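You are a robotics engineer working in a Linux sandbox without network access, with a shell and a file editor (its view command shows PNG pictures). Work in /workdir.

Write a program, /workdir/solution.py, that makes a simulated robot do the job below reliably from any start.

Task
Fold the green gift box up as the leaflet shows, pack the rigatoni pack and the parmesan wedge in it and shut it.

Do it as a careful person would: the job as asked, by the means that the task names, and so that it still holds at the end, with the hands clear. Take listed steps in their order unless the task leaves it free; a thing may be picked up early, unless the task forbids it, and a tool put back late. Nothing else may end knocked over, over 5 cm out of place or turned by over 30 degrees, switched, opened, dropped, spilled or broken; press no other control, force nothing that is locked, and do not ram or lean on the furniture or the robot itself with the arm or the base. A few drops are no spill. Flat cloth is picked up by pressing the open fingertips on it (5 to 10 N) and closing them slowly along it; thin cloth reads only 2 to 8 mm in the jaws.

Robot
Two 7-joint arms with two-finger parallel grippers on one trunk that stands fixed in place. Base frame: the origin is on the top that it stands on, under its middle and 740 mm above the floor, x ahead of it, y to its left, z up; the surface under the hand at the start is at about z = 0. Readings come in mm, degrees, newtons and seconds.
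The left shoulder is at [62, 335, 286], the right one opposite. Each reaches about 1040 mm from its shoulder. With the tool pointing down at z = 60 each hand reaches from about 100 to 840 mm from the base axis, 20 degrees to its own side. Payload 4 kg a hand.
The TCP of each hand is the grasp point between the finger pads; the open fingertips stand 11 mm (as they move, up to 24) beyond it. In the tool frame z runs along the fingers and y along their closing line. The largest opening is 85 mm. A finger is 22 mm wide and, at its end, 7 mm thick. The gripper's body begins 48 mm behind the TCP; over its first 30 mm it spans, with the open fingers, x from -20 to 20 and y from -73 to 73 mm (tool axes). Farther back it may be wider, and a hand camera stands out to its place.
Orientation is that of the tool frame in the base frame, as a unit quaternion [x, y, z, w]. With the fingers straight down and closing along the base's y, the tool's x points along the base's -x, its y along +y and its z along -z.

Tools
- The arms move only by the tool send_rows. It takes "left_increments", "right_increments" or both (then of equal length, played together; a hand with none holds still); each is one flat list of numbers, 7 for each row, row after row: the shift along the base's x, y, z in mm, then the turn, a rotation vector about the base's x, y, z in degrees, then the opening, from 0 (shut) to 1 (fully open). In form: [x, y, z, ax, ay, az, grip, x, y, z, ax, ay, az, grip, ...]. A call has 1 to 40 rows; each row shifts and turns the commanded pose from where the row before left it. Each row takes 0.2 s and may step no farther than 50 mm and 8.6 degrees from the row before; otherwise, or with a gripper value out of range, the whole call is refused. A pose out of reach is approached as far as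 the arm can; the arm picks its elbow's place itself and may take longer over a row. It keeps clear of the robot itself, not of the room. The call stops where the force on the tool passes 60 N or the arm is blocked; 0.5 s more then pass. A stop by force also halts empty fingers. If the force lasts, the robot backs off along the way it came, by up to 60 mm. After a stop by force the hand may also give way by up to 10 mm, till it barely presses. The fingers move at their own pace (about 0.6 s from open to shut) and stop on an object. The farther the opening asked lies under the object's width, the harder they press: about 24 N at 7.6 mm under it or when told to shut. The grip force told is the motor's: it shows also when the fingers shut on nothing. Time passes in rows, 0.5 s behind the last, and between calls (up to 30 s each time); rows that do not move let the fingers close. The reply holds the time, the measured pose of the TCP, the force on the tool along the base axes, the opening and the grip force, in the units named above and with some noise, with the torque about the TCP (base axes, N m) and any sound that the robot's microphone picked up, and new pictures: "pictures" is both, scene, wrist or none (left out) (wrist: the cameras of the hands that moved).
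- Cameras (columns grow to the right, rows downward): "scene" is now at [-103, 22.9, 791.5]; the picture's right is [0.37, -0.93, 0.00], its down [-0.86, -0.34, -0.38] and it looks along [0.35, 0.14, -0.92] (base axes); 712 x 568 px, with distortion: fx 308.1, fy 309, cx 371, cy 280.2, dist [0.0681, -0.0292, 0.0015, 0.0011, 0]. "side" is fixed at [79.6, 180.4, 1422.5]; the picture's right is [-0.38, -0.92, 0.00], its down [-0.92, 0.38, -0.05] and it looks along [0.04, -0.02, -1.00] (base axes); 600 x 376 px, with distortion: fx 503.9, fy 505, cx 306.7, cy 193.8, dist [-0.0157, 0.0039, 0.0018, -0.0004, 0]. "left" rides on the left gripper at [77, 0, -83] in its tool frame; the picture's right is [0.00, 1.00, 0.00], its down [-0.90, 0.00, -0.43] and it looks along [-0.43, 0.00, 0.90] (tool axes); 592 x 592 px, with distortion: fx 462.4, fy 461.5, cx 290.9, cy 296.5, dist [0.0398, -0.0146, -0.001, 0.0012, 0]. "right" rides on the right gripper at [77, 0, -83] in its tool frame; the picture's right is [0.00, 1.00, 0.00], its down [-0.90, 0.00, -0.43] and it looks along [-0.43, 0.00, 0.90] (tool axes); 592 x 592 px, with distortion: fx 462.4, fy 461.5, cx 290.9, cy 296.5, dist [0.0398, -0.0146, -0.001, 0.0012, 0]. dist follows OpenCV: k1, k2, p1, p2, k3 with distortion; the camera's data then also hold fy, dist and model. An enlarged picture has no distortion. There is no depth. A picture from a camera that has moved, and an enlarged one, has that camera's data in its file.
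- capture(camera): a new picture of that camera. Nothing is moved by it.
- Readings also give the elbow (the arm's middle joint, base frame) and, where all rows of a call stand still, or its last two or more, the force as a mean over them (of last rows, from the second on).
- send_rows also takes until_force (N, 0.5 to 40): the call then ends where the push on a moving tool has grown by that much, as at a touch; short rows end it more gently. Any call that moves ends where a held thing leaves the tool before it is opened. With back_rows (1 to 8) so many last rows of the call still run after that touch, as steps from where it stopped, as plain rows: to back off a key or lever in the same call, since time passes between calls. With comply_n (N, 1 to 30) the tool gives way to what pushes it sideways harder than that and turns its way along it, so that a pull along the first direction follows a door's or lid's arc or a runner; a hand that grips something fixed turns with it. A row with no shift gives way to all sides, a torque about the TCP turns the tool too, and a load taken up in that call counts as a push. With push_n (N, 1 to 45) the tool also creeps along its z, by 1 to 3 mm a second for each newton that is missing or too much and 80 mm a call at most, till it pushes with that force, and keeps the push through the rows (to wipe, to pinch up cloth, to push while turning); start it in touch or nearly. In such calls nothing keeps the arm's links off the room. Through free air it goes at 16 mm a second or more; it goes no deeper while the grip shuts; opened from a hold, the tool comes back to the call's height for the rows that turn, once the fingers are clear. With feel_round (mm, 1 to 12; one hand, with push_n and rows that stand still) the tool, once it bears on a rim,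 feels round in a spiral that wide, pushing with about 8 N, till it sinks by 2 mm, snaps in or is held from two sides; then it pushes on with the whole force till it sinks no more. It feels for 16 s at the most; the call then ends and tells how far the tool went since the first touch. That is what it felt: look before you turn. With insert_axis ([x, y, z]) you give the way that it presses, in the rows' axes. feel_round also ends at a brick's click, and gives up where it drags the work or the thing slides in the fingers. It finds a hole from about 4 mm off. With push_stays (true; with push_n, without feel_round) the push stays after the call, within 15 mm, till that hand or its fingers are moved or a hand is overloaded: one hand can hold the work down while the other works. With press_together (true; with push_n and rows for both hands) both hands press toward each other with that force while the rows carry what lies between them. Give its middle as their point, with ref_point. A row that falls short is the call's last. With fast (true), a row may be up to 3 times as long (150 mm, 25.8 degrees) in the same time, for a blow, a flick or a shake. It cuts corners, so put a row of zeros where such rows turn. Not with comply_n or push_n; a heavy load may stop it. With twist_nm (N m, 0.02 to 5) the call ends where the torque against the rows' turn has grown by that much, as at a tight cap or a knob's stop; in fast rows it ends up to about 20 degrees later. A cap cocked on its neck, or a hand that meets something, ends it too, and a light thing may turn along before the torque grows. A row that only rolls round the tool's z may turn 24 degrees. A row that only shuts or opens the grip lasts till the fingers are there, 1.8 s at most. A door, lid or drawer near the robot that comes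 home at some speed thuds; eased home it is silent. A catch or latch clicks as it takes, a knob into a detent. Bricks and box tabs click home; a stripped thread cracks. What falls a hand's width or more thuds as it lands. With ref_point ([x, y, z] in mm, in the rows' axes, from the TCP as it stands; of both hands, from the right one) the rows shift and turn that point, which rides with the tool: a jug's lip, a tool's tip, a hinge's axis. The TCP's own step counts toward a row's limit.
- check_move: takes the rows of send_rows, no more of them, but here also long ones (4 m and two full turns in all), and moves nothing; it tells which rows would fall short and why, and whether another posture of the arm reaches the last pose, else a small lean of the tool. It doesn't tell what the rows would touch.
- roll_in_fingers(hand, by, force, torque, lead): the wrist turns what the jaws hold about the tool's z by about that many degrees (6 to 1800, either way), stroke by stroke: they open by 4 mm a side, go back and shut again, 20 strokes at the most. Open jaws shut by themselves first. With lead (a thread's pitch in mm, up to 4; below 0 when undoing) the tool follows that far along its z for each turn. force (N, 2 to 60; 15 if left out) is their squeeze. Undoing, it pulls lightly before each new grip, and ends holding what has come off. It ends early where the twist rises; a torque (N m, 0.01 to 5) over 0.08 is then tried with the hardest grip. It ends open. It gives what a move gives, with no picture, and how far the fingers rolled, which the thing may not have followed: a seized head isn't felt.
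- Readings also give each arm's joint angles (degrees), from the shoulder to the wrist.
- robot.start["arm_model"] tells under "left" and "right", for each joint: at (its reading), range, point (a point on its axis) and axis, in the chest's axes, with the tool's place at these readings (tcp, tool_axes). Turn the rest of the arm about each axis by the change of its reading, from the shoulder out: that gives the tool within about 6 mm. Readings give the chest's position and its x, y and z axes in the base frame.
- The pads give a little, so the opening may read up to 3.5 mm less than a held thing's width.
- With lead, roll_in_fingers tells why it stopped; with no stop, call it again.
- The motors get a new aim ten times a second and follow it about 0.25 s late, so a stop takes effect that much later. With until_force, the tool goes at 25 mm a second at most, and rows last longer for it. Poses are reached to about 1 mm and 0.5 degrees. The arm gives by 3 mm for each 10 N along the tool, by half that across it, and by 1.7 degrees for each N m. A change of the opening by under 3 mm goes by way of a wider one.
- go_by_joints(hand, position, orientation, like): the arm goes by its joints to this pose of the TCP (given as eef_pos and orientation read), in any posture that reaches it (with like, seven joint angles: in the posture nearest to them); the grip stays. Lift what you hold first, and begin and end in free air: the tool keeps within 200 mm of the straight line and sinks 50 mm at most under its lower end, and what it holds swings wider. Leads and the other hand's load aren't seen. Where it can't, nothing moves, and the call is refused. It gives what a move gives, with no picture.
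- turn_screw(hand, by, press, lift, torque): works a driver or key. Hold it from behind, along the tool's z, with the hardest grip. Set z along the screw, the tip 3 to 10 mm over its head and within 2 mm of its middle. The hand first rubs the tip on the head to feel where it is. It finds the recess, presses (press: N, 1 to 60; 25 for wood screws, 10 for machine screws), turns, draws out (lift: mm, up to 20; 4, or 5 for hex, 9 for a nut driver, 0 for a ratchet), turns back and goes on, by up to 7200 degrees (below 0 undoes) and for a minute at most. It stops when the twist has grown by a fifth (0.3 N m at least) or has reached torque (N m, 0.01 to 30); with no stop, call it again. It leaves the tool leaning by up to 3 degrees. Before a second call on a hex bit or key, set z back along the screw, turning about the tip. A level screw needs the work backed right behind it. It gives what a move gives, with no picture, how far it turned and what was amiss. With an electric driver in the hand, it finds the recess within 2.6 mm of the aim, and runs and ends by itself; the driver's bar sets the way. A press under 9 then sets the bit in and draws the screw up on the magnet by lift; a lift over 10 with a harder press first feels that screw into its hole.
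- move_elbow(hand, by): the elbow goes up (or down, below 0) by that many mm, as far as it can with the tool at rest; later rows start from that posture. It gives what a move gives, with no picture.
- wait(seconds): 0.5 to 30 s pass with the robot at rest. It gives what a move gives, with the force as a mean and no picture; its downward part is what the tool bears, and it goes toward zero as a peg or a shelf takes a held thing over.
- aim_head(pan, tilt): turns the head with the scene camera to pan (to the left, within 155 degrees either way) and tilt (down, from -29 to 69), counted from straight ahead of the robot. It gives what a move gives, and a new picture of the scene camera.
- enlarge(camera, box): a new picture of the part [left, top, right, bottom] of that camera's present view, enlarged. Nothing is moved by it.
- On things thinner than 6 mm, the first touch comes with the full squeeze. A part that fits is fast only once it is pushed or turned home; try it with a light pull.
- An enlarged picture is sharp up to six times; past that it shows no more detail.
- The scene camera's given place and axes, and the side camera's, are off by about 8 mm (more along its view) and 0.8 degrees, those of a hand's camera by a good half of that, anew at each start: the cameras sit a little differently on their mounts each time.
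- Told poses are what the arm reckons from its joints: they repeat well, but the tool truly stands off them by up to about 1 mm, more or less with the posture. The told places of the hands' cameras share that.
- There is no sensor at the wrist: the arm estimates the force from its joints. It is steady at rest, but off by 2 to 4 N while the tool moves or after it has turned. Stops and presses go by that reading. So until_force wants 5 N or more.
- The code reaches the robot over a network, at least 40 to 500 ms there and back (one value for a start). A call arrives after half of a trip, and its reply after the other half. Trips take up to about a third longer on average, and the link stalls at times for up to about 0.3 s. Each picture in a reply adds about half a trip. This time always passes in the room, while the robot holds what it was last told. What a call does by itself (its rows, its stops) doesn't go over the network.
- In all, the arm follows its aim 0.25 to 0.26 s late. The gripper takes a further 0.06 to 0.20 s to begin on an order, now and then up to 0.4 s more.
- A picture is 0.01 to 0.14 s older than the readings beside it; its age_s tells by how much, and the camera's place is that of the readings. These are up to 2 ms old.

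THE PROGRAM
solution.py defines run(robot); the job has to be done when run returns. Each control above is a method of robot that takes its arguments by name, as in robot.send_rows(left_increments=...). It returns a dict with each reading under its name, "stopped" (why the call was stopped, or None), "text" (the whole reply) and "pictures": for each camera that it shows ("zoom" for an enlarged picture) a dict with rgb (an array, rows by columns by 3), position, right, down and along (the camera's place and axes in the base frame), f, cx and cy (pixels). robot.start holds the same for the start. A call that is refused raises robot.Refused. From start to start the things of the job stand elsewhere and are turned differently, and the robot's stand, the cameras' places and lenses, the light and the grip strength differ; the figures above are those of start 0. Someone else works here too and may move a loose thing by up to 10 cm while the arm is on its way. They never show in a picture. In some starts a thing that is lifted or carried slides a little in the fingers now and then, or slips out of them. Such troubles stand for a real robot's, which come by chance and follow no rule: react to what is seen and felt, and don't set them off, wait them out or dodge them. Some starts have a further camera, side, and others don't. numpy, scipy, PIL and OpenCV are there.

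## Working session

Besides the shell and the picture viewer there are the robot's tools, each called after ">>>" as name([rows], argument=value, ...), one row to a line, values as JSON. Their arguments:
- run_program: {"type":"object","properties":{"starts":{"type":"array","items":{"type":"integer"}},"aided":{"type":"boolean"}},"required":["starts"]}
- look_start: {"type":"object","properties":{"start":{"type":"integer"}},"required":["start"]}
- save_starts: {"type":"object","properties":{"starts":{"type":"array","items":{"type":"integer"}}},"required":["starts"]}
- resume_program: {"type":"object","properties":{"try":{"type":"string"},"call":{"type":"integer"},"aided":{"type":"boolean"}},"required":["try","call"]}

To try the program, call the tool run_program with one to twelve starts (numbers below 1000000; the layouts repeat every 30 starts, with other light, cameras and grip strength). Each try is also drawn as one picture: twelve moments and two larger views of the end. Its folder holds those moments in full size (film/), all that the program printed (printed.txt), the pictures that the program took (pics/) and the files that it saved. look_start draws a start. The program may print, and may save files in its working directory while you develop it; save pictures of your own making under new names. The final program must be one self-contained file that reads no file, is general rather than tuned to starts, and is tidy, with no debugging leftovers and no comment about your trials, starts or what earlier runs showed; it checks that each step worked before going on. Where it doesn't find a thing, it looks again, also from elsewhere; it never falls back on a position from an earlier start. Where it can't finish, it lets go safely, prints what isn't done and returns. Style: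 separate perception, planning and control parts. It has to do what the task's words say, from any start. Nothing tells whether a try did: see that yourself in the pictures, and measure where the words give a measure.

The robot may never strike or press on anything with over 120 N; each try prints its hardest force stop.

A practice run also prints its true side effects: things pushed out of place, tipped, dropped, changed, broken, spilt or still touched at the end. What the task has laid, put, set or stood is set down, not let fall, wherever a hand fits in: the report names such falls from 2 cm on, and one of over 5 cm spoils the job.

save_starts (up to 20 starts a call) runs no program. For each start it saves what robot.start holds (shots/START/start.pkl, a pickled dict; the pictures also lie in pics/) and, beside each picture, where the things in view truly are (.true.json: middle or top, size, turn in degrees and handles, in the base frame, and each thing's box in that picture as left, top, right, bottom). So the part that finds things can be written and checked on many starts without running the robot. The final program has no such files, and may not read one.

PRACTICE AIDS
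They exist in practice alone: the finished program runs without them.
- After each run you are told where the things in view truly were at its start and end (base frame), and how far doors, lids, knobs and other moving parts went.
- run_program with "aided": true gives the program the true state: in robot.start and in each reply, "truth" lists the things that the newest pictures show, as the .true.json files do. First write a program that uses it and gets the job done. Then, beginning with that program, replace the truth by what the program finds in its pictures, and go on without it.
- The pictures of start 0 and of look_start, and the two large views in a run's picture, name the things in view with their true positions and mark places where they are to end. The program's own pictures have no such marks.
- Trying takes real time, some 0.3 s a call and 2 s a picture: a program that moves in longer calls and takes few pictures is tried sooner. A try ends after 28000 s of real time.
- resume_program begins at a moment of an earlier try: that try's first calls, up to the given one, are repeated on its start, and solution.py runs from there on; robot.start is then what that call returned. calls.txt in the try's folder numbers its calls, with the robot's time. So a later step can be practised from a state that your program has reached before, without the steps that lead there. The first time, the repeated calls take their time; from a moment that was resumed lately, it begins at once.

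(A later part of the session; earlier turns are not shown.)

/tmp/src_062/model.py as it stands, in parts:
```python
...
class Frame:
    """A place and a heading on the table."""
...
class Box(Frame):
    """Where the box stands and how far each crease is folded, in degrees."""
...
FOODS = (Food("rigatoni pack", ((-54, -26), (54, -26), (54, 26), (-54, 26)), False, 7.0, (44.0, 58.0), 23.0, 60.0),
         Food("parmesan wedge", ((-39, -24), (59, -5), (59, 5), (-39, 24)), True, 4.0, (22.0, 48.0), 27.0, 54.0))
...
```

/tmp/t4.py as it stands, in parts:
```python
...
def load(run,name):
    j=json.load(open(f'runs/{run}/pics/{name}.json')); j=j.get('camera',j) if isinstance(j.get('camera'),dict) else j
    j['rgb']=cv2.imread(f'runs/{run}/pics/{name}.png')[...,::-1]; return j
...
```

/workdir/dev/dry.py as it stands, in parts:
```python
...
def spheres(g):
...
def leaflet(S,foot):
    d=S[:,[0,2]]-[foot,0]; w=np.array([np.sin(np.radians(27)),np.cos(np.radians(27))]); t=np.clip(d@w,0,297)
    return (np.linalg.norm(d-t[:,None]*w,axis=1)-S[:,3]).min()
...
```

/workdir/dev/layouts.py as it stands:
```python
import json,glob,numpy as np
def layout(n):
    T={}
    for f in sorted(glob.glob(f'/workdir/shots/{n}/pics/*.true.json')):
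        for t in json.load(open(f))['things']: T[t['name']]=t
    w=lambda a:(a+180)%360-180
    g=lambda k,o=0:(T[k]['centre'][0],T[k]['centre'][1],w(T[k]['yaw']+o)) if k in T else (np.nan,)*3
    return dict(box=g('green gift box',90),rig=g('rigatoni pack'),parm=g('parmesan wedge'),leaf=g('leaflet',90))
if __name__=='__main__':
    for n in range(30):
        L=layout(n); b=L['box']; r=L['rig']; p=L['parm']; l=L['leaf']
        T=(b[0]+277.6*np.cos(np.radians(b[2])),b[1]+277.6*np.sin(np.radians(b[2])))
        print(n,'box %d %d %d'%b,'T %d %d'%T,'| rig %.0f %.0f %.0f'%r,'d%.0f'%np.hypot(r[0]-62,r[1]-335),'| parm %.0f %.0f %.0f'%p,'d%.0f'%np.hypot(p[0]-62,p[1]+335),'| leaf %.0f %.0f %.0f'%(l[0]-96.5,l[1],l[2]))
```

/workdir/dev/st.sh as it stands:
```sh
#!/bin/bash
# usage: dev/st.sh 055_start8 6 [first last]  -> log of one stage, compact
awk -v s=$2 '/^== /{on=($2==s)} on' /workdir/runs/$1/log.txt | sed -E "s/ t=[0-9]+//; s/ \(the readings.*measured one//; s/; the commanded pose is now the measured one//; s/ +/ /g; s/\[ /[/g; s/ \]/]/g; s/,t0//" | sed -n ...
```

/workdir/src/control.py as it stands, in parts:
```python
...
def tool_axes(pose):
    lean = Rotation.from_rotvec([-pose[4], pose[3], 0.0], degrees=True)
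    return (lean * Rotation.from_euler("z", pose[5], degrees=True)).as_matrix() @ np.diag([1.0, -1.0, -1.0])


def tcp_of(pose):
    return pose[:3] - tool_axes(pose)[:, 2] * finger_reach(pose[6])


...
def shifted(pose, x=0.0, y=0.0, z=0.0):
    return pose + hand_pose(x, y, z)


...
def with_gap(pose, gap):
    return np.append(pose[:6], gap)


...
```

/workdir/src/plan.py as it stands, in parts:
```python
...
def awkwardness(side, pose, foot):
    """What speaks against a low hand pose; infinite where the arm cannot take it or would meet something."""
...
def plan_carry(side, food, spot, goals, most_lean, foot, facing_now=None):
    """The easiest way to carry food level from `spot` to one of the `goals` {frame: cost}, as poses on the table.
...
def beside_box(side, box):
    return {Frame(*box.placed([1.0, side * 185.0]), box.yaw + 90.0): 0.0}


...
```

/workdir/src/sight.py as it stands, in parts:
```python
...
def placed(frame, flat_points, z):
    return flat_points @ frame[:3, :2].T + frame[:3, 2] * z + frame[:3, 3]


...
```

```bash
cd /workdir && cat src/sight.py; cat dev/plans.py dev/lib.py dev/mk.sh dev/final.sh
```

```text
# ---------------------------------------------------------------------------------------------
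# Perception: what the pictures show
# ---------------------------------------------------------------------------------------------
class View:
    """One picture. `errors` holds for each camera how it sits off its told pose: [turn (deg), shift (mm)]."""

    def __init__(self, camera, picture, errors):
        self.camera, self.errors = camera, errors
        self.told_position = np.array(picture["position"], float)
        self.told_axes = np.array([picture["right"], picture["down"], picture["along"]], float)
        self.mount = np.eye(3) if camera == "scene" else self.told_axes
        self.focal = np.array([picture["f"], picture.get("fy", picture["f"])])
        self.centre = np.array([picture["cx"], picture["cy"]])
        self.distortion = picture.get("dist", np.zeros(5))
        rgb = cv2.GaussianBlur(picture["rgb"].astype(np.float32), (0, 0), 0.8)
        darkest = rgb.min(axis=2)
        white = np.median(rgb[darkest >= np.percentile(darkest, 80)], axis=0)
        red, green, blue = np.moveaxis(rgb / white, 2, 0)
        self.size = red.shape
        self.tint = green - red
        self.green = (np.minimum(green - red, green - 0.9 * blue) / (green + 0.02) > 0.17).astype(np.float32)
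        warmth = red - blue
        self.yellow = np.float32((warmth > 0.16 * red + 0.015) & (red > green) & (red - green < 0.44 * warmth))
        self.pale = self.yellow * (warmth < 0.325 * red)
        self.brown = cv2.dilate(np.clip((red - green) / 0.06, 0.0, 1.0), np.ones((3, 3)))

    @property
    def position(self):
        return self.told_position + self.errors[self.camera][3:] @ self.mount

    def project(self, points):
        """Pixels (column, row) of points of the base frame."""
        turn = cv2.Rodrigues(np.radians(self.errors[self.camera][:3] @ self.mount))[0]
        local = (points - self.position) @ turn @ self.told_axes.T
        x, y = np.moveaxis(np.clip(local[..., :2] / np.maximum(local[..., 2:], 1.0), -1.6, 1.6), -1, 0)
        k1, k2, p1, p2, k3 = self.distortion
        r2 = np.minimum(x * x + y * y, 2.6)
        radial = 1 + r2 * (k1 + r2 * (k2 + r2 * k3))
        bent = np.stack([x * radial + 2 * p1 * x * y + p2 * (r2 + 2 * x * x),
                         y * radial + p1 * (r2 + 2 * y * y) + 2 * p2 * x * y], axis=-1)
        return bent * self.focal + self.centre

    def pixels_per_mm(self, points):
        return self.focal[0] / np.maximum((points - self.position) @ self.told_axes[2], 1.0)

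    def shows(self, pixels):
        return ((pixels > 2) & (pixels < np.array(self.size[::-1]) - 3)).all(axis=-1)

    @staticmethod
    def sample(image, pixels):
        return map_coordinates(image, [pixels[..., 1], pixels[..., 0]], order=1)

    def face_height(self, frame):
        """Which face of a panel is turned toward the camera."""
        return CARD if (self.position - frame[:3, 3]) @ frame[:3, 2] > CARD / 2 else 0.0

    def faces(self, box):
        """{panel: corners of the face that is turned toward the camera}"""
        return {panel: placed(frame, OUTLINES[panel], self.face_height(frame)) for panel, frame in box.frames().items()}

    def silhouette(self, box):
        return filled(self.size, [self.project(face) for face in self.faces(box).values()])


class Plan:
    """A level grid of points round (x, y), for pictures as seen from straight above."""

    def __init__(self, x, y, half_x, half_y, step, z=0.0):
        self.corner, self.step = np.array([x - half_x, y - half_y]), step
        xs, ys = np.arange(0.0, 2 * half_x + 1e-6, step), np.arange(0.0, 2 * half_y + 1e-6, step)
        self.points = np.stack(np.broadcast_arrays(xs[None, :] + x - half_x, ys[:, None] + y - half_y, z), axis=-1)

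    def of(self, view, image):
        return view.sample(image, view.project(self.points))

    def place(self, cells):
        return self.corner + self.step * np.asarray(cells, float)


def placed(frame, flat_points, z):
    return flat_points @ frame[:3, :2].T + frame[:3, 2] * z + frame[:3, 3]


def filled(size, polygons):
    mask = np.zeros(size, np.float32)
    for polygon in polygons:
        cv2.fillPoly(mask, [np.round(polygon * 8).astype(np.int32)], 1.0, shift=3)
    return mask


def _edge_samples(spacing=5.0):
    """{panel: (points along its outline, their outward normals)}"""
    samples = {}
    for panel, corners in OUTLINES.items():
        sense = np.sign(cv2.contourArea(corners.astype(np.float32), oriented=True))
        points, normals = [], []
        for a, b in zip(corners, np.roll(corners, -1, axis=0)):
            length = np.linalg.norm(b - a)
            count = max(1, int((length - 4.0) / spacing))
            points += [a + (b - a) * (0.5 + (k - (count - 1) / 2) * spacing / length) for k in range(count)]
            normals += [sense * np.array([b[1] - a[1], a[0] - b[0]]) / length] * count
        samples[panel] = np.array(points), np.array(normals)
    return samples


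def _cut_samples():
    """{panel: points along those of its edges that are cut, not creased}"""
    samples = {}
    for panel, (parent, _, _) in CREASES.items():
        points, normals = EDGE_SAMPLES[panel]
        neighbours = [OUTLINES[name].astype(np.float32) for name in (parent, *children(panel))]
        samples[panel] = points[[all(cv2.pointPolygonTest(outline, tuple(probe), False) < 0 for outline in neighbours)
                                 for probe in points + normals]]
    return samples


EDGE_SAMPLES = _edge_samples()
CUT_SAMPLES = _cut_samples()


class Outline:
    """Where one view shows green end, looked for within `reach` mm of the outline that `box` would have."""

    def __init__(self, view, box, reach):
        self.view = view
        frames = box.frames()
        self.heights = {panel: view.face_height(frame) for panel, frame in frames.items()}
        points = self._points(frames, 0.0, 0.0)
        pixels, scale = view.project(points), view.pixels_per_mm(points)
        along = view.project(self._points(frames, 0.0, 1.0)) - pixels
        normals = along[:, ::-1] * [1, -1] / np.maximum(np.linalg.norm(along, axis=1, keepdims=True), 1e-6)
        width = ((view.project(self._points(frames, 1.0, 0.0)) - pixels) * normals).sum(axis=1) / scale
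        normals *= (np.sign(width) * scale)[:, None]
        body = view.silhouette(box)
        bare = view.sample(body, pixels + 3.0 * normals) + view.sample(body, pixels + 7.0 * normals) == 0
        in_view = view.shows(pixels + 4.0 * normals) & view.shows(pixels - 4.0 * normals)
        expected = bare & in_view & (np.abs(width) > 0.2)

        offsets = np.arange(-reach - 3.0, reach + 3.01, 0.25)
        lines = pixels[expected, None] + offsets[:, None] * normals[expected, None]
        tint, green = view.sample(view.tint, lines), view.sample(view.green, lines)
        green_ends = (green[:, :-24] > 0.5) & (green[:, 24:] < 0.5) & view.shows(lines[:, 24:])
        fall = np.maximum(tint[:, 8:-16] - tint[:, 16:-8], 0.0) * green_ends
        best = (fall * (1.0 - 0.5 * np.abs(offsets[12:-12]) / reach)).argmax(axis=1)
        weights = fall * (np.abs(np.arange(fall.shape[1]) - best[:, None]) <= 4)
        found = fall.max(axis=1) > 0.02
        offset = (weights @ offsets[12:-12])[found] / weights.sum(axis=1)[found]

        self.expected = int(expected.sum())
        self.chosen = np.flatnonzero(expected)[found]
        self.seen = pixels[self.chosen] + offset[:, None] * normals[self.chosen]
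        self.normals = normals[self.chosen] / scale[self.chosen, None] ** 2

    def _points(self, frames, out, along):
        return np.vstack([placed(frames[panel], points + out * normals + along * normals[:, ::-1] * [1, -1],
                                 self.heights[panel])
                          for panel, (points, normals) in EDGE_SAMPLES.items()])

    def misses(self, frames):
        """How many mm the outline of the panels in these frames lies outside of the one seen."""
        pixels = self.view.project(self._points(frames, 0.0, 0.0)[self.chosen])
        return ((pixels - self.seen) * self.normals).sum(axis=1)


def search_box(view, guess, yaws):
    """Where, turned by one of `yaws`, a box folded like `guess` covers most of the green."""
    step, half = 4.0, 300.0
    plan = Plan(250.0, 0.0, 350.0 + half, 420.0 + half, step)
    green = plan.of(view, view.green - 0.25).astype(np.float32)
    eye, cells = view.position, int(2 * half / step) + 1
    results = []
    for yaw in yaws:
        shadows = [eye[:2] + (face - eye)[:, :2] * eye[2] / (eye[2] - face[:, 2:])
                   for face in view.faces(guess.moved_to(guess.x, guess.y, yaw)).values()]
        shape = filled((cells, cells), [(shadow - [guess.x, guess.y] + half) / step for shadow in shadows])
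        rim = cv2.dilate(shape, np.ones((9, 9))) - shape
        _, score, _, cell = cv2.minMaxLoc(cv2.matchTemplate(green, shape - rim, cv2.TM_CCORR))
        results.append((score, *(plan.place(cell) + half), yaw))
    return guess.moved_to(*max(results)[1:])


def fit_box(views, box, reaches, creases=(), cameras=()):
    """Fits the box's place, the given creases and the given cameras' errors to the outlines seen.
    Returns the box and the share of its outline that was seen where it should be."""
    errors = views[0].errors
    start = np.hstack([box.x, box.y, box.yaw, *(box.folds[crease] for crease in creases),
                       *(errors[name] for name in cameras)])
    prior = np.hstack([start[:3 + len(creases)], np.zeros(6 * len(cameras))])
    spread = np.hstack([50.0, 50.0, 20.0, [10.0] * len(creases), [0.6, 0.6, 0.6, 6.0, 6.0, 6.0] * len(cameras)])

    def applied(values):
        errors.update(zip(cameras, values[3 + len(creases):].reshape(-1, 6).copy()))
        return box.moved_to(*values[:3]).folded(dict(zip(creases, values[3:])))

    def misses(values):
        frames = applied(values).frames()
        return np.hstack([outline.misses(frames) for outline in outlines])

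    def residuals(values):
        miss = misses(values) / (reach / 4)
        return np.hstack([miss / (1 + miss ** 2) ** 0.25, (values - prior) / spread])

    values = start
    for reach in reaches:
        outlines = [Outline(view, applied(values), reach) for view in views]
        values = least_squares(residuals, values, x_scale=spread, xtol=1e-5, ftol=1e-4, max_nfev=15).x
    hits = (np.abs(misses(values)) < 0.6 * reaches[-1]).sum()
    return applied(values), hits / max(100, sum(outline.expected for outline in outlines))


def scan_rims(view, box, ranges):
    """The card's cut edges are brown. Tries all folds in `ranges` {crease: angles} and returns the box whose
    edges lie best on brown, and the share of them that does."""
    panels = set(ranges).union(*(children(crease) for crease in ranges if crease == "lid"))

    def share(candidate):
        frames = candidate.frames()
        points = np.vstack([placed(frames[panel], CUT_SAMPLES[panel], CARD / 2) for panel in panels])
        return view.sample(view.brown, view.project(points)).mean()

    best = max((box.folded(dict(zip(ranges, angles))) for angles in product(*ranges.values())), key=share)
    return best, share(best)


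def scan_folds(view, box, ranges):
    """Tries all folds in `ranges` {crease: angles} and returns the box that covers most green and least else."""
    green = view.green - 0.5
    return max((box.folded(dict(zip(ranges, angles))) for angles in product(*ranges.values())),
               key=lambda candidate: (view.silhouette(candidate) * green).sum())


def food_in_box(view, food, box):
    """Whether a good patch of the food's colour shows between the walls."""
    u, v = np.meshgrid(np.arange(-40.0, 46.0), np.arange(-72.0, 73.0))
    points = np.dstack([box.placed(np.dstack([u, v])), np.full(u.shape, food.packed_height + FOOD_MIDDLE)])
    patch = (view.sample(view.pale if food.pale else view.yellow, view.project(points)) > 0.5).astype(np.uint8)
    return cv2.morphologyEx(patch, cv2.MORPH_OPEN, np.ones((7, 7))).sum() > 900


def find_food(view, food, plan):
    """The yellow patch that is most like the food: (how well the shapes agree, from 0 to 1, its frame)."""
    yellow = cv2.morphologyEx((plan.of(view, view.yellow) > 0.5).astype(np.uint8), cv2.MORPH_CLOSE, np.ones((3, 3)))
    pale = plan.of(view, view.pale)
    best = 0.0, None
    for contour in cv2.findContours(yellow, cv2.RETR_EXTERNAL, cv2.CHAIN_APPROX_SIMPLE)[0]:
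        hull = plan.place(cv2.convexHull(contour)[:, 0]).astype(np.float32)
        moments = cv2.moments(hull)
        if not 1000.0 < moments["m00"] < 9000.0:
            continue
        patch = filled(yellow.shape, [contour[:, 0]]) * yellow > 0
        if (pale[patch].mean() > 0.5) != food.pale:
            continue
        axis = np.degrees(np.arctan2(2 * moments["mu11"], moments["mu20"] - moments["mu02"])) / 2
        for yaw in (axis, axis + 180.0):
            frame = Frame(moments["m10"] / moments["m00"], moments["m01"] / moments["m00"], yaw)
            outline = frame.placed(food.outline).astype(np.float32)
            common = cv2.intersectConvexConvex(hull, outline)[0]
            match = common / (moments["m00"] + cv2.contourArea(outline) - common)
            if match > best[0]:
                best = match, frame
    return best


def leaflet_foot(view, box):
    """The least x of the leaflet's foot, told from the green of its lowest pictures."""
    plan = Plan(450.0, 0.0, 150.0, 450.0, 2.0)
    prints = view.green * (cv2.dilate(view.silhouette(box), np.ones((11, 11))) == 0)
    cells = cv2.morphologyEx((plan.of(view, prints) > 0.5).astype(np.uint8), cv2.MORPH_OPEN, np.ones((5, 5))) > 0
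    return plan.points[cells][:, 0].min() - LEAFLET_MARGIN if cells.any() else None


class Eyes:
    """Takes pictures and tells from them where the things are."""

    def __init__(self, robot):
        self.robot = robot
        self.errors = {camera: np.zeros(6) for camera in ("scene", *HAND.values())}
        self.reaches, self.unsure = (20.0, 12.0, 8.0), ("scene",)
        self.head = View("scene", robot.aim_head(pan=0.0, tilt=66.0)["pictures"]["scene"], self.errors)

    def view(self, camera):
        return View(camera, self.robot.capture(camera=camera)["pictures"][camera], self.errors)

    def close_up(self, *boxes):
        pixels = self.head.project(np.vstack([face for box in boxes for face in self.head.faces(box).values()]))
        corners = np.clip([pixels.min(axis=0) - 14.0, pixels.max(axis=0) + 14.0], 0.0, self.head.size[::-1])
        reply = self.robot.enlarge(camera="scene", box=corners.ravel().tolist())
        return View("scene", reply["pictures"]["zoom"], self.errors)

    def box(self, guesses, creases=()):
        """The box as it stands now and the view of it, or None. It is first looked for near the guesses."""
        return self._fitted(self.close_up(*guesses), guesses, creases) or self.box_anywhere(guesses, creases, 60.0)

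    def box_anywhere(self, guesses, creases, turned):
        """The same for a box that is folded like one of the guesses, and turned from it by up to so many degrees."""
        for camera in self.errors:
            view = self.view(camera)
            starts = [search_box(view, guess, guess.yaw + np.arange(-turned, turned, 4.0)) for guess in guesses]
            seen = self._fitted(self.close_up(*starts) if camera == "scene" else view, starts, creases)
            if seen:
                return seen
        return None

    def _fitted(self, view, guesses, creases):
        """Till the cameras are calibrated, the size of the box also tells roughly how the head's camera sits."""
        before = dict(self.errors)
        fits = [fit_box([view], guess, self.reaches, creases, self.unsure) for guess in guesses]
        box, share = max(fits, key=lambda fit: fit[1])
        if share > 0.45:
            return box, view
        self.errors.update(before)
        return None

    def lid(self, box, camera):
        """The box with its back wall, lid and tuck flap as a camera beside it shows them."""
        view = self.view(camera)
        ranges = {"lid": np.arange(-42.0, 97.0, 5.0), "tuck": np.arange(-90.0, 121.0, 15.0)}
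        guess = scan_folds(view, box.folded({"back": 87.0}), ranges)
        seen, share = fit_box([view], guess, self.reaches, ("back", "lid", "tuck"))
        if share < 0.3:
            raise Trouble("the lid is not to be seen")
        return box.folded(seen.folds | {"lid": min(seen.folds["lid"], 180.0 - seen.folds["back"])})

    def calibrate(self, box, views):
        """Finds how the cameras sit on their mounts from their views of the flat blank."""
        before = dict(self.errors)
        box, share = fit_box([self.close_up(box), *views], box, (20.0, 12.0, 6.0, 3.0, 2.0), cameras=list(self.errors))
        if share < 0.5:
            self.errors.update(before)
            raise Trouble("the cameras do not agree on the blank")
        self.reaches, self.unsure = (12.0, 6.0, 3.0, 2.5), ()
        return box

    def leaflet_foot(self, box):
        return leaflet_foot(self.view("scene"), box)

    def food(self, food, cameras, near=None):
        """Where the food lies on the table, by the first of the cameras that shows it well; None if none shows it."""
        area = (near.x, near.y, 200.0, 200.0, 1.0) if near else (280.0, 0.0, 350.0, 650.0, 2.0)
        plan = Plan(*area, FOOD_MIDDLE)
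        best = 0.4, None
        for camera in cameras:
            best = max(best, find_food(self.view(camera), food, plan), key=lambda found: found[0])
            if best[0] > 0.72:
                break
        return best[1]


import sys; sys.path.insert(0,'dev')
from lib import *
import subprocess,re
for l in subprocess.run(['python3','dev/layouts.py'],capture_output=True,text=True).stdout.splitlines():
    v=[float(x) for x in re.findall(r'(?<![a-z\d])-?\d+',l)]
    n=int(v[0]); box=Box(*v[1:4]); foot=v[12]; o=f'{n:2d}'
    for side,food,sp in ((1,FOODS[0],v[6:9]),(-1,FOODS[1],v[9:12])):
        spot=Frame(*sp); shift=blank_shift(box,foot); steps=''
        def packable(s): return plan_carry(side,food,s,beside_box(side,Frame(min(300,foot-85),0,0)),20.0,foot)
        def lean(p): return np.hypot(*p[0][3:5])
        def desc(p): return f'[l{lean(p):.0f} w{abs(wrist_of(p[0])[1]):.0f}>{abs(wrist_of(p[-1])[1]):.0f} f{p[0][5]:.0f}>{p[-1][5]:.0f} y{abs(p[-1][1]):.0f}]'
        for b,sh,ok in ((box,shift,lambda s: room_to_blank(food,s,box,shift)>min(25,room_to_blank(food,s,box,np.zeros(2))-3)),(box.moved_to(box.x+shift[0],box.y+shift[1],box.yaw),np.zeros(2),lambda s: not in_the_way(food,s) and packable(s) is not None)):
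            for k in range(4):
                if ok(spot): break
                goals={g:c for g,c in parking_spots(side,foot).items() if room_to_blank(food,g,b,sh)>25}
                p=plan_carry(side,food,spot,goals,50.0,foot)
                if p is None: steps+=' NONE'; break
                steps+=desc(p); spot=Frame(*p[-1][:2],p[-1][5])
        p=packable(spot); o+=' |'+steps+' pack'+(desc(p) if p else 'NONE')
    print(o)
import numpy as np, cv2, pickle, sys, glob, os
G={}; exec(compile(''.join(open(f'/workdir/src/{n}.py').read() for n in ('head','control','model','sight','plan') if os.path.exists(f'/workdir/src/{n}.py')),'all','exec'),G)
globals().update({k:v for k,v in G.items() if not k.startswith('__')})
np.set_printoptions(precision=2,suppress=True,linewidth=200)
def overlay(view,rgb,box,reach=3,sc=1):
    im=cv2.resize(np.ascontiguousarray(rgb[...,::-1]),None,fx=sc,fy=sc,interpolation=cv2.INTER_CUBIC); im=(255*(im/255.)**0.7).astype(np.uint8)
    for f in view.faces(box).values(): cv2.polylines(im,[np.round(((view.project(f)+.5)*sc-.5)*8).astype(np.int32)],True,(255,0,255),1,cv2.LINE_AA,3)
    o=Outline(view,box,reach); m=o.misses(box.frames())
    for p,e in zip(o.seen,m): cv2.circle(im,tuple(np.round(((p+.5)*sc-.5)*8).astype(int)),12,(0,255,255) if abs(e)<1.2 else (0,0,255),-1,cv2.LINE_AA,3)
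    return im
def load_look(run,i):
    d=pickle.load(open(f'/workdir/runs/{run}/look{i:02d}.pkl','rb')); c,p=d['pictures'][0]; p['rgb']=cv2.imdecode(p['jpg'],1)
    d['rgb']=p['rgb']; d['view']=View(c,p,d['errors']); d['T']=Box(*d['true']); d['G']=Box(*d['guess']); return d
def tiles(ims,cols,out='/tmp/m.png',w=440):
    ims=[cv2.resize(i,(w,int(w*.9)),interpolation=cv2.INTER_AREA) for i in ims]; ims+=[ims[0]*0]*(-len(ims)%cols)
    cv2.imwrite(out,np.vstack([np.hstack(ims[i:i+cols]) for i in range(0,len(ims),cols)]))
#!/bin/bash
# usage: dev/mk.sh [run:stage ...] <<E (run code) E
cd /workdir; python3 - "$@" > /tmp/states.py <<'P'
import sys,pickle
S={}
for a in sys.argv[1:]:
    r,i=a.split(':'); d=pickle.load(open(f'runs/{r}/state{int(i):02d}.pkl','rb'))
    d['errors']={k:[float(x) for x in v] for k,v in d['errors'].items()}; d['foot']=d['foot'] and float(d['foot'])
    if d['box']: d['box']=(*map(float,d['box'][:3]),{k:float(v) for k,v in d['box'][3].items()})
    S[r,int(i)]=d
print('STATES =',S)
P
cat src/head.py src/control.py src/model.py src/sight.py src/plan.py src/steps.py src/job.py dev/truth.py /tmp/states.py - > solution.py; python3 -c "import ast;ast.parse(open('solution.py').read())"
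#!/bin/bash
cd /workdir; python3 - <<'P'
import re
parts=[]
for n in ('head','control','model','sight','plan','steps','job'):
    lines=[re.sub(r'  # dry$','',l) for l in open(f'src/{n}.py').read().split('\n') if not l.endswith('# dev')]
    parts.append('\n'.join(lines).strip('\n'))
open('/tmp/final.py','w').write('\n\n\n'.join(parts)+'\n')
P
python3 -c "import ast;ast.parse(open('/tmp/final.py').read())"; wc -l /tmp/final.py
```

```bash
cd /workdir && W=220 dev/st.sh 063_start114 13 | head -50; ls runs/063_start114; cat dev/truth.py | head -120
```

```text
== 13 pack the rigatoni pack call 349
 LOOK 28 call 356 seen 278.6 1.3 0.1 L -14
 RIM front 90.0 0.84
 FOOD rigatoni pack ('left', 'scene', 'right') [316.9 477.5 77.] None
 WIDE 365 left elbow 344 wrist 486
 WIDE 366 left elbow 361 wrist 513
 FOOD rigatoni pack ['left'] [317.4 478. 77.4] None
 FOOD rigatoni pack ['left'] [317.7 478.2 77.6] None
grip rigatoni pack |l e=[-0.1 -1.9 5.4] F=[0 2 0] w=54.2 q=[-20 33 18 131 -33 24 -11] ey=416
carried |l e=[0.2 -2.8 4.7] F=[-1 3 0] w=53.9 q=[32 28 -8 137 22 20 29] ey=231
 LOOK 29 call 376 seen 248.8 -50.5 13.8
 ! 378 send_rows stopped in row 2 (left hand): the force on the tool changed by as much as was asked; the commanded pose now lies on the row's line, as far along as th
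TROUBLE stopped in row 2 (left hand): the force on the tool changed by as much as was asked; the commanded pose now lies on the row's line, as far along as the tool got |l e=[-0.2 0. -4.1] F=[-1 -1 2] w=85.0 q=[24 14 -19
TROUBLE the box is not to be seen |l e=[-0.3 -0.4 0.2] F=[-1 -1 2] w=85.0 q=[0 -4 1 122 0 62 1] ey=335 |r e=[0.3 0.2 0.4] F=[-4 1 -3] w=85.0 q=[8 -4 9 122 1 62 0] ey=-340
TROUBLE the box is not to be seen |l e=[-0.5 -0.1 -0.7] F=[0 0 4] w=85.0 q=[0 -4 1 122 0 62 1] ey=335 |r e=[0.4 0.6 0.6] F=[-4 -1 -5] w=85.0 q=[8 -4 8 122 1 62 0] ey=-339
TROUBLE the box is not to be seen |l e=[0.1 -0.7 -0.3] F=[0 1 3] w=85.0 q=[-1 -4 1 122 0 62 1] ey=335 |r e=[-0.1 0.7 0.1] F=[-2 0 -4] w=85.0 q=[7 -4 7 122 1 62 1] ey=-339
TROUBLE the box is not to be seen |l e=[0.2 0.6 0.] F=[0 -1 2] w=85.0 q=[-1 -4 1 122 0 62 1] ey=335 |r e=[0.1 0.2 0.6] F=[-5 1 -4] w=85.0 q=[6 -4 7 122 1 62 1] ey=-338
TROUBLE the box is not to be seen |l e=[0. 0.1 0.2] F=[-1 1 3] w=85.0 q=[-1 -4 0 122 0 62 1] ey=335 |r e=[0. 1. 0.5] F=[-4 0 -5] w=85.0 q=[5 -4 6 122 0 62 1] ey=-338
FAILED
calls.txt
film
film.png
log.txt
look00.pkl
look01.pkl
look02.pkl
look03.pkl
look04.pkl
look05.pkl
look06.pkl
look07.pkl
look08.pkl
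look09.pkl
look10.pkl
look11.pkl
look12.pkl
look13.pkl
look14.pkl
look15.pkl
look16.pkl
look17.pkl
look18.pkl
look19.pkl
look20.pkl
look21.pkl
look22.pkl
look23.pkl
look24.pkl
look25.pkl
look26.pkl
look27.pkl
look28.pkl
look29.pkl
look30.pkl
look31.pkl
look32.pkl
look33.pkl
look34.pkl
pics
printed.txt
solution.py
state00.pkl
state01.pkl
state02.pkl
state03.pkl
state04.pkl
state05.pkl
state06.pkl
state07.pkl
state08.pkl
state09.pkl
state10.pkl
state11.pkl
state12.pkl
state13.pkl


# ---- dev only
np.set_printoptions(precision=1, suppress=True, linewidth=200)
TN = {"front wall": "front", "back wall": "back", "lid": "lid", "tuck flap": "tuck"}
for _n in ("left", "right"):
    TN.update({f"{_n} front ear": f"{_n} front ear", f"{_n} back ear": f"{_n} back ear", f"{_n} lid wing": f"{_n} wing",
               f"{_n} outer wall": f"{_n} outer", f"{_n} wall top": f"{_n} strip", f"{_n} inner wall": f"{_n} inner"})
SHORT = {"front": "F", "back": "B", "lid": "L", "tuck": "T"}
for _n in ("left", "right"):
    SHORT.update({f"{_n} front ear": _n[0] + "Ef", f"{_n} back ear": _n[0] + "Eb", f"{_n} wing": _n[0] + "W",
                  f"{_n} outer": _n[0] + "O", f"{_n} strip": _n[0] + "S", f"{_n} inner": _n[0] + "I"})
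PIV = {"front": (-HALF_DEPTH, 0), "back": (HALF_DEPTH, 0), "lid": (LID_HINGE, 0), "tuck": (TUCK_HINGE, 0)}
for _s, _n in HAND.items():
    PIV.update({f"{_n} outer": (0, _s * HALF_WIDTH), f"{_n} strip": (0, _s * (HALF_WIDTH + WALL)), f"{_n} inner": (0, _s * INNER_HINGE)})
KNOWN = {}
SHOWN = {}


def log(*a):
    with open('log.txt', 'a') as f: print(*a, file=f)


def true_things(reply):
    return {t["name"]: t for t in reply.get("truth", [])}


def true_box(reply):
    T = true_things(reply)
    folds = {TN[k[15:]]: t["now"] for k, t in T.items() if k[15:] in TN}
    KNOWN.update(folds)
    b = T["green gift box"]
    box = Box(b["centre"][0], b["centre"][1], wrapped(b["yaw"] + 90), dict(KNOWN))
    P = [((0, 0), b["centre"][:2])]
    for k, t in T.items():
        n = TN.get(k[15:])
        if n in PIV and (CREASES[n][0] == 'floor' or (CREASES[n][0] in folds and CREASES[CREASES[n][0]][0] == 'floor')): P.append((box.spot(n, *PIV[n])[:2], t["pivot"][:2]))
    a, w = np.array([p[0] for p in P], float), np.array([p[1] for p in P], float)
    if len(P) >= 3 and np.ptp(a, axis=0).max() > 100:
        a0, w0 = a - a.mean(0), w - w.mean(0)
        yaw = np.degrees(np.arctan2((a0[:, 0] * w0[:, 1] - a0[:, 1] * w0[:, 0]).sum(), (a0 * w0).sum()))
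        c = w.mean(0) - np.array([[cosd(yaw), -sind(yaw)], [sind(yaw), cosd(yaw)]]) @ a.mean(0)
        box = box.moved_to(*c, yaw)
    box.tilt = b["tilt"]
    return box


def show(h, tag="", sides=(LEFT, RIGHT), q=False):
    o = f"{tag} t={h.reply['time']:.0f}"
    for s in sides:
        o += f" |{HAND[s][0]} e={(h.measured(s) - h.aim[s])[:3]} F={h.read(s, 'contact_force').round().astype(int)} w={h.read(s, 'grip_width')}"
        if q: o += f" q={h.read(s, 'joint angles').round().astype(int)} ey={h.read(s, 'elbow')[1]:.0f}"
    if "green gift box" in true_things(h.reply):
        b = true_box(h.reply)
        o += f" | {b.x:.1f},{b.y:.1f},{b.yaw:.1f},t{b.tilt} " + " ".join(f"{SHORT[k]}{v:.0f}" for k, v in b.folds.items() if abs(v - SHOWN.get(k, 0)) >= 1.5)
        SHOWN.update({k: v for k, v in b.folds.items() if abs(v - SHOWN.get(k, 0)) >= 1.5})
    log(o)



import pickle, traceback
LOOKS = []


class Spy:
    """Passes calls on, counts them and keeps the last reply."""
    def __init__(s, robot): s.robot, s.start, s.Refused, s.n, s.last = robot, robot.start, robot.Refused, 0, robot.start; s.wide = {}
    def __getattr__(s, name):
        def call(**k):
            s.n += 1; s.last = getattr(s.robot, name)(**k)
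            ex = [l[:150] for l in s.last["text"].split("\n") if l and not l.startswith(("time", "left_", "right_", "chest", "head pan", "left joints allow", "right joints allow", "stops so far", "hardest press"))] if name in ('send_rows', 'go_by_joints') else []
            if ex: log('   !', s.n, name, *ex)
            for h in ('left',):
                if h + '_elbow' in s.last:
                    e = s.last[h + '_elbow']; w = np.array(s.last[h + '_eef_pos']) - Rotation.from_quat(s.last[h + '_orientation']).as_matrix()[:, 2] * 310
                    y = max(abs(e[1]) + 35, abs(w[1]))
                    if y > 385 and abs(y - s.wide.get(h, 0)) > 8: log('   WIDE', s.n, h, 'elbow %.0f wrist %.0f' % (e[1], w[1]))
                    s.wide[h] = y
            return s.last
        return call


def save_look(kind, pictures, **k):
    for c, p in pictures: p['jpg'] = cv2.imencode('.png', p['rgb'])[1]
    pickle.dump(dict(kind=kind, pictures=[(c, {a: b for a, b in p.items() if a != 'rgb'}) for c, p in pictures], **k), open(f'look{len(LOOKS):02d}.pkl', 'wb')); LOOKS.append(kind)


RealEyes, RealJob = Eyes, Job


class DevEyes(Eyes):
    cheat = False
    def close_up(s, *boxes):
        view = RealEyes.close_up(s, *boxes); s.shot = s.robot.last; return view
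    def box_anywhere(s, guesses, creases, turned):
        return s.box(guesses, creases, turned) if turned > 100 else RealEyes.box_anywhere(s, guesses, creases, turned)
    def box(s, guesses, creases=(), turned=None):
        b, view = (RealEyes.box(s, guesses, creases) if turned is None else RealEyes.box_anywhere(s, guesses, creases, turned)) or (None, None)
        r = s.shot; guess = guesses[0]
        if 'truth' in r and 'green gift box' in true_things(r):
            t = true_box(r)
            if b: log('  LOOK', len(LOOKS), 'call', s.robot.n, 'true %.1f %.1f %.1f' % (t.x, t.y, t.yaw), 'err %.1f %.1f %.1f share %.2f' % (b.x - t.x, b.y - t.y, b.yaw - t.yaw, fit_box([view], b, s.reaches[-1:])[1]), *(f'{SHORT[c]} {b.folds[c]:.0f}/{t.folds[c]:.0f}' for c in creases))
        else:
            t = b or guess
            if b: log('  LOOK', len(LOOKS), 'call', s.robot.n, 'seen %.1f %.1f %.1f' % (t.x, t.y, t.yaw), *(f'{SHORT[c]} {b.folds[c]:.0f}' for c in creases))
        save_look('box', [('scene', dict(r['pictures']['zoom']))], guess=(guess.x, guess.y, guess.yaw, guess.folds), true=(t.x, t.y, t.yaw, t.folds), errors=dict(s.errors), creases=creases, truth=r.get('truth'))
        if b is None: log('  NOT SEEN'); return None
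        return (Box(t.x, t.y, t.yaw, t.folds) if s.cheat else b), view
    def lid(s, box, camera):
        try: b = RealEyes.lid(s, box, camera)
        except Trouble: b = None
        r = s.robot.last; t = true_box(r) if 'truth' in r and 'green gift box' in true_things(r) else (b or box)
        log('  LID', len(LOOKS), 'call', s.robot.n, *(f'{SHORT[c]} {b.folds[c]:.0f}/{t.folds[c]:.0f}' for c in ('back', 'lid', 'tuck') if b))
        save_look('lid', [(camera, dict(r['pictures'][camera]))], guess=(box.x, box.y, box.yaw, box.folds), true=(t.x, t.y, t.yaw, t.folds), errors=dict(s.errors), creases=(), truth=r.get('truth'))
        if b is None: raise Trouble('the lid is not to be seen')
        return b
    def calibrate(s, box, views):
        b = RealEyes.calibrate(s, box, views)
        if 'truth' not in s.robot.last: return b
        t = true_box(s.robot.last); log('  CALIB err %.1f %.1f %.1f' % (b.x - t.x, b.y - t.y, b.yaw - t.yaw), *s.errors.values())
```

```bash
cd /workdir && cat dev/dry.py | head -120; python3 dev/layouts.py
```

```text
"""Offline dry run: python3 dev/dry.py  (runs solution.py against a kinematic stand-in)"""
import sys, runpy, numpy as np
sys.path.insert(0, '/workdir/dev')
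from kin import fk, ik, AM
from scipy.spatial.transform import Rotation as Rot
def reach(g): return np.sqrt(57.15**2-(g/2-5.3)**2)-33.2
def spheres(g):
    S=[]; r=reach(g); h=g/2
    for sy in (1,-1):
        for x in (-7.7,0,7.7):
            S+= [(x,sy*(h+3.3),r-3.3,3.3)]
        for x in (-4,4):
            for s in (14,23,32): S+=[(x,sy*(h+7.2),r-s,7.3)]
        a=np.array([h+20,r-47]); b=np.array([47+h*0.1,-62])
        for t in (0,.33,.66,1):
            p=a+(b-a)*t; S+=[(0,sy*p[0],p[1],14)]
        S+=[(0,sy*22,-68,20)]
    S+=[(0,0,-68,20),(0,0,-112,40),(0,0,-140,41),(0,0,-175,45),(0,0,-210,45),(0,0,-245,45),(0,0,-278,45)]
    S+=[(77,0,-92,16),(70,0,-112,16),(50,0,-125,14)]
    S+=[(52,y,-170,18) for y in (-28,0,28)]
    return np.array(S,float)
def body(hand,q,p,R,g):
    S=spheres(g); W=np.c_[S[:,:3]@R.T+p,S[:,3]]
    _,_,P,Ax=fk(hand,q)
    arm=[(*(P[5]+Ax[5]*d),42) for d in (-25,25)]
    for a,b,r in ((P[3],P[5],44),(P[1],P[3],48)):
        arm+=[(*(a+(b-a)*t),r) for t in np.linspace(0,1,10)]
    return np.vstack([W,arm]),len(W)
def boxdist(P,lo,hi):
    d=np.maximum(lo-P,P-hi); return np.linalg.norm(np.maximum(d,0),axis=1)+np.minimum(d.max(1),0)
def post(S):
    r=np.hypot(S[:,0],S[:,1])
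    foot=np.hypot(np.maximum(r-50,0),np.maximum(S[:,2]-95,0))
    return (np.minimum.reduce([r-25,foot,boxdist(S[:,:3],np.array([-30,-22,95]),np.array([52,22,135]))])-S[:,3]).min()
def leaflet(S,foot):
    d=S[:,[0,2]]-[foot,0]; w=np.array([np.sin(np.radians(27)),np.cos(np.radians(27))]); t=np.clip(d@w,0,297)
    return (np.linalg.norm(d-t[:,None]*w,axis=1)-S[:,3]).min()
def carddist(S,box,G,skip):
    import cv2
    out={}
    for n,M in box.frames().items():
        if any(k in n for k in skip): continue
        L=(S[:,:3]-M[:3,3])@M[:3,:3]; poly=G['OUTLINES'][n].astype(np.float32)
        d=np.array([max(0,-cv2.pointPolygonTest(poly,(float(a),float(b)),True)) for a,b in L[:,:2]])
        out[n]=(np.hypot(d,np.maximum(np.abs(L[:,2]-1.5)-1.5,0))-S[:,3]).min()
    return out
class Dry:
    class Refused(Exception): pass
    def __init__(s,G,foot,quiet=False):
        s.G=G; s.foot=foot; s.p={}; s.R={}; s.g={}; s.q={}; s.t=0; s.n=0; s.log=[]; s.card=None
        for side,h in G['HAND'].items():
            pose=G["station"](side,90.); s.p[h]=G['tcp_of'](pose); s.R[h]=G['tool_axes'](pose); s.g[h]=85.
            s.q[h]=ik(h,[26.0, -1.0, 0.0, 124.0, 0.0, 57.0, -116.0],s.p[h],s.R[h],60)[0]
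        s.start=s.reply(); s.reset()
    def reset(s): s.m=dict(hands=999,post=999,leaf=999,table=999); s.j={h:[0,0,0,0] for h in s.p}
    def report(s,tag):
        o=(' '.join(f'{k} {v:.0f}' for k,v in s.m.items() if v<25)+' '+' '.join(f'{h[0]}:J4 {j[0]:.0f} J6 {j[1]:.0f} J7 {j[2]:.0f}'+(f' MISS {j[3]:.0f}' if j[3]>1 else '') for h,j in s.j.items() if j[0]>138 or j[1]>105 or j[2]>150 or j[3]>1)); s.reset()
        if o.strip(): print(f'  [{tag}]',o)
    def reply(s):
        r=dict(time=s.t,stopped=None,text='',pictures={'scene':None})
        for h in s.p:
            r.update({h+'_eef_pos':s.p[h].tolist(),h+'_orientation':Rot.from_matrix(s.R[h]).as_quat().tolist(),h+'_contact_force':[0,0,0],h+'_grip_width':round(s.g[h],1),h+'_joint angles':s.q[h].tolist()})
        return r
    def check(s):
        B={h:body(h,s.q[h],s.p[h],s.R[h],s.g[h]) for h in s.p}
        a,b=B['left'][0],B['right'][0]
        s.m['hands']=min(s.m['hands'],(np.linalg.norm(a[:,None,:3]-b[None,:,:3],axis=2)-a[:,None,3]-b[None,:,3]).min())
        for h,(S,n) in B.items():
            s.m['post']=min(s.m['post'],post(S)); s.m['leaf']=min(s.m['leaf'],leaflet(S,s.foot))
            if s.G['EXPECT'][1] is not None and h in s.moving:
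                for k,d in carddist(S[:n],s.G['EXPECT'][0],s.G,s.G['EXPECT'][1]).items():
                    if d<8: k=h[0]+'>'+s.G['SHORT'].get(k,k); s.m[k]=min(s.m.get(k,99),d)
            big=S[S[:,3]>10]; s.m['table']=min(s.m['table'],(big[:,2]-big[:,3]).min()+15)
    def send_rows(s,**k):
        rows={h:np.reshape(k[h+'_increments'],(-1,7)) for h in s.p if h+'_increments' in k}
        s.moving=list(rows)
        for i in range(len(next(iter(rows.values())))):
            for h,r in rows.items():
                r=r[i]; assert np.linalg.norm(r[:3])<=50 and np.linalg.norm(r[3:6])<=8.6,r
                s.p[h]=s.p[h]+r[:3]; s.R[h]=Rot.from_rotvec(r[3:6],degrees=True).as_matrix()@s.R[h]; s.g[h]=r[6]*85
                s.q[h],e,ea,_=ik(h,s.q[h],s.p[h],s.R[h],12); q=s.q[h]
                s.j[h]=np.maximum(s.j[h],[abs(q[3]),abs(q[5]),abs(q[6]),e+ea*3])
            s.check(); s.t+=.2
        s.t+=.6; return s.reply()
    def wait(s,seconds): s.t+=seconds; return s.reply()
    def move_elbow(s,hand,by):
        for _ in range(60):
            q=s.q[hand]; _,_,P,Ax=fk(hand,q); tp=s.p[hand]
            J=np.vstack([np.cross(Ax,tp-P).T/300,Ax.T]); n=np.linalg.svd(J)[2][-1]
            c=[ik(hand,q+d*n,tp,s.R[hand],5) for d in (-3,0,3)]
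            s.q[hand]=max(c,key=lambda r:r[3][3][2]-100*r[1])[0]
        return s.reply()
    def capture(s,**k): return s.reply()
    def aim_head(s,**k): return s.reply()
    def go_by_joints(s,hand,position,orientation,like):
        s.p[hand]=np.array(position); s.R[hand]=Rot.from_quat(orientation).as_matrix(); s.q[hand]=ik(hand,like,s.p[hand],s.R[hand],60)[0]; return s.reply()
if __name__=='__main__':
    import re
    src=re.sub(r'if .*:  # dry','if True:',open('/workdir/solution.py').read()).replace('raise Trouble(','_ = Trouble(')
    G={}; exec(compile(src,'solution.py','exec'),G); G['ARGS']=[float(a) for a in sys.argv[2:]]
    foot=float(sys.argv[1]) if len(sys.argv)>1 else 424.5
    robot=Dry(G,foot); G['DRY']=robot; G['FOOT']=foot
    G['show']=lambda h,tag='',*a,**k: robot.report(tag); G['snap']=lambda *a,**k:None
    G['true_box']=lambda reply: G['EXPECT'][0]
    G['run'](robot); print('time',round(robot.t))
0 box 137 143 -29 T 379 8 | rig 251 497 -178 d249 | parm 159 -188 -145 d176 | leaf 404 77 3
1 box 120 131 -10 T 393 82 | rig 305 305 -30 d245 | parm 346 -131 -43 d350 | leaf 410 148 2
2 box 78 164 22 T 335 267 | rig 286 429 54 d243 | parm 264 -80 -147 d325 | leaf 404 176 0
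3 box 109 151 -5 T 385 126 | rig 300 367 -123 d240 | parm 379 -241 117 d331 | leaf 406 109 3
4 box 136 -31 0 T 413 -31 | rig 317 268 -164 d264 | parm 370 -218 100 d329 | leaf 424 35 2
5 box 108 -162 14 T 377 -94 | rig 198 126 94 d249 | parm 285 -415 -40 d237 | leaf 406 -150 7
6 box 67 163 -32 T 302 15 | rig 323 267 166 d270 | parm 299 -153 -101 d299 | leaf 416 99 3
7 box 80 157 -1 T 357 152 | rig 180 429 73 d151 | parm 362 -162 -107 d346 | leaf 422 221 -1
8 box 38 162 -11 T 310 109 | rig 193 416 119 d154 | parm 143 -113 -157 d236 | leaf 370 205 2
9 box 107 -149 4 T 383 -129 | rig 154 175 -40 d185 | parm 382 -307 172 d321 | leaf 412 30 -3
10 box 47 159 5 T 323 183 | rig 186 439 18 d162 | parm 281 -80 -31 d336 | leaf 376 143 2
11 box 126 158 28 T 371 288 | rig 398 475 -42 d364 | parm 177 -127 35 d238 | leaf 408 92 -8
12 box 128 131 -18 T 392 45 | rig 298 370 -100 d239 | parm 367 -130 98 d367 | leaf 408 181 1
13 box 123 89 3 T 400 103 | rig 312 318 -93 d251 | parm 240 -366 -131 d181 | leaf 408 54 2
14 box 102 167 -36 T 326 3 | rig 324 333 -68 d262 | parm 221 -122 177 d266 | leaf 410 81 7
15 box 145 161 -35 T 372 1 | rig 391 250 -79 d340 | parm 159 -95 110 d259 | leaf 414 -94 -2
16 box 136 -46 -7 T 411 -79 | rig 283 262 167 d233 | parm 338 -267 -98 d284 | leaf 434 18 1
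17 box 103 -149 6 T 379 -119 | rig 184 210 -173 d175 | parm 286 -342 -35 d224 | leaf 410 0 5
18 box 110 -117 2 T 387 -107 | rig 177 226 -142 d158 | parm 292 -472 -169 d268 | leaf 422 -194 -2
19 box 141 154 -25 T 392 36 | rig 230 464 98 d212 | parm 148 -103 -172 d247 | leaf 434 205 1
20 box 35 166 27 T 282 292 | rig 206 456 115 d188 | parm 304 -52 -62 d372 | leaf 376 250 1
21 box 152 156 31 T 389 298 | rig 409 495 40 d382 | parm 381 -88 97 d403 | leaf 430 166 -1
22 box 135 137 -18 T 399 51 | rig 195 451 -147 d176 | parm 144 -143 147 d209 | leaf 436 152 0
23 box 62 170 16 T 328 246 | rig 354 444 5 d312 | parm 312 -145 -100 d314 | leaf 424 135 -1
24 box 48 167 32 T 283 314 | rig 318 478 77 d293 | parm 306 -4 88 d411 | leaf 372 176 5
25 box 118 -140 14 T 387 -72 | rig 265 148 104 d276 | parm 322 -323 74 d260 | leaf 418 -27 -2
26 box 65 -173 4 T 341 -153 | rig 395 155 17 d379 | parm 262 -402 26 d211 | leaf 408 -201 5
27 box 152 -148 34 T 382 7 | rig 256 202 121 d235 | parm 401 -357 -98 d340 | leaf 420 34 3
28 box 91 -164 14 T 360 -96 | rig 400 57 -6 d438 | parm 254 -401 -39 d203 | leaf 434 -246 1
29 box 100 176 8 T 374 214 | rig 367 356 12 d306 | parm 275 -83 1 d330 | leaf 420 63 2
```

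```bash
cd /workdir && cat > /tmp/t1.py <<'E'
import sys; sys.path.insert(0,'dev')
from lib import *
import dry
d=pickle.load(open('runs/063_start114/state13.pkl','rb')); print(d['foot'], d['box'][:3])
foot=d['foot']; box=Box(278.6,1.3,0.1)
p=plan_carry(1,FOODS[0],Frame(317.7,478.2,77.6),beside_box(1,box),20.0,foot)
for a,b in zip(p,p[1:]):
  for t in (0,.5):
    q=a+(b-a)*t; q=shifted(with_gap(q,54),z=16)
    S=dry.spheres(54); W=np.c_[S[:,:3]@tool_axes(q).T+tcp_of(q),S[:,3]]
    cam=q[:3]+np.array([92,0,-107])@tool_axes(q).T
    corners=Frame(q[0],q[1],q[5]).placed(FOODS[0].outline)
    print(q, 'leaf %.0f'%dry.leaflet(W,372), 'awk %.0f'%awkwardness(1,q,foot), cam, 'food x max %.0f'%corners[:,0].max())
E
python3 /tmp/t1.py; grep -n -i leaf runs/063_start114/printed.txt | head; python3 - <<'E'
import json,glob
for f in sorted(glob.glob('/workdir/shots/24/pics/*.true.json'))[:2]:
    print(f); d=json.load(open(f))
    for t in (d if isinstance(d,list) else d.get('things',d)):
        if 'leaf' in str(t)[:200]: print(t)
E
```

```text
366.0 (290.1256125289094, -99.48476846167466, -1.645051359411626)
[317.7  478.2   23.     1.07   4.88  77.6   54.  ] leaf 24 awk 68 [339.38 576.82 121.57] food x max 355
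[314.5  453.88  23.     2.15   4.35  63.64  54.  ] leaf 30 awk 66 [359.22 544.12 121.83] food x max 362
[311.3  429.55  23.     3.24   3.81  49.68  54.  ] leaf 37 awk 63 [376.63 506.54 121.57] food x max 366
[308.09 405.23  23.     3.94   2.83  35.72  54.  ] leaf 37 awk 61 [389.86 464.04 121.83] food x max 367
[304.89 380.9   23.     4.64   1.85  21.77  54.  ] leaf 30 awk 67 [398.67 418.35 121.57] food x max 365
[301.69 356.58  23.     4.81   0.66   7.81  54.  ] leaf 29 awk 62 [401.48 370.26 121.83] food x max 359
[298.49 332.25  23.     4.97  -0.54  -6.15  54.  ] leaf 31 awk 9 [398.88 321.43 121.57] food x max 355
[295.29 307.93  23.     4.56  -1.67 -20.11  54.  ] leaf 38 awk 1 [389.87 273.3  121.83] food x max 355
[292.08 283.6   23.     4.14  -2.8  -34.07  54.  ] leaf 49 awk 0 [375.73 227.04 121.57] food x max 351
[288.88 259.28  23.     3.25  -3.61 -48.03  54.  ] leaf 58 awk 0 [356.25 184.4  121.83] food x max 344
[285.68 234.95  23.     2.35  -4.41 -61.98  54.  ] leaf 56 awk 0 [333.11 145.81 121.57] food x max 334
[282.48 210.63  23.     1.18  -4.71 -75.94  54.  ] leaf 56 awk 0 [306.95 112.92 121.83] food x max 321
/workdir/shots/24/pics/000_left.true.json
{'name': 'leaflet', 'centre': [468.0, 176.0, 133.0], 'size': [420.0, 193.0, 265.0], 'yaw': -85.0, 'tilt': 0, 'foot_top_z': [0.0, 265.0], 'box': [-13, 119, 196, 492]}
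/workdir/shots/24/pics/000_right.true.json
{'name': 'leaflet', 'centre': [468.0, 176.0, 133.0], 'size': [420.0, 193.0, 265.0], 'yaw': -85.0, 'tilt': 0, 'foot_top_z': [0.0, 265.0], 'box': [77, 202, 598, 602]}
```

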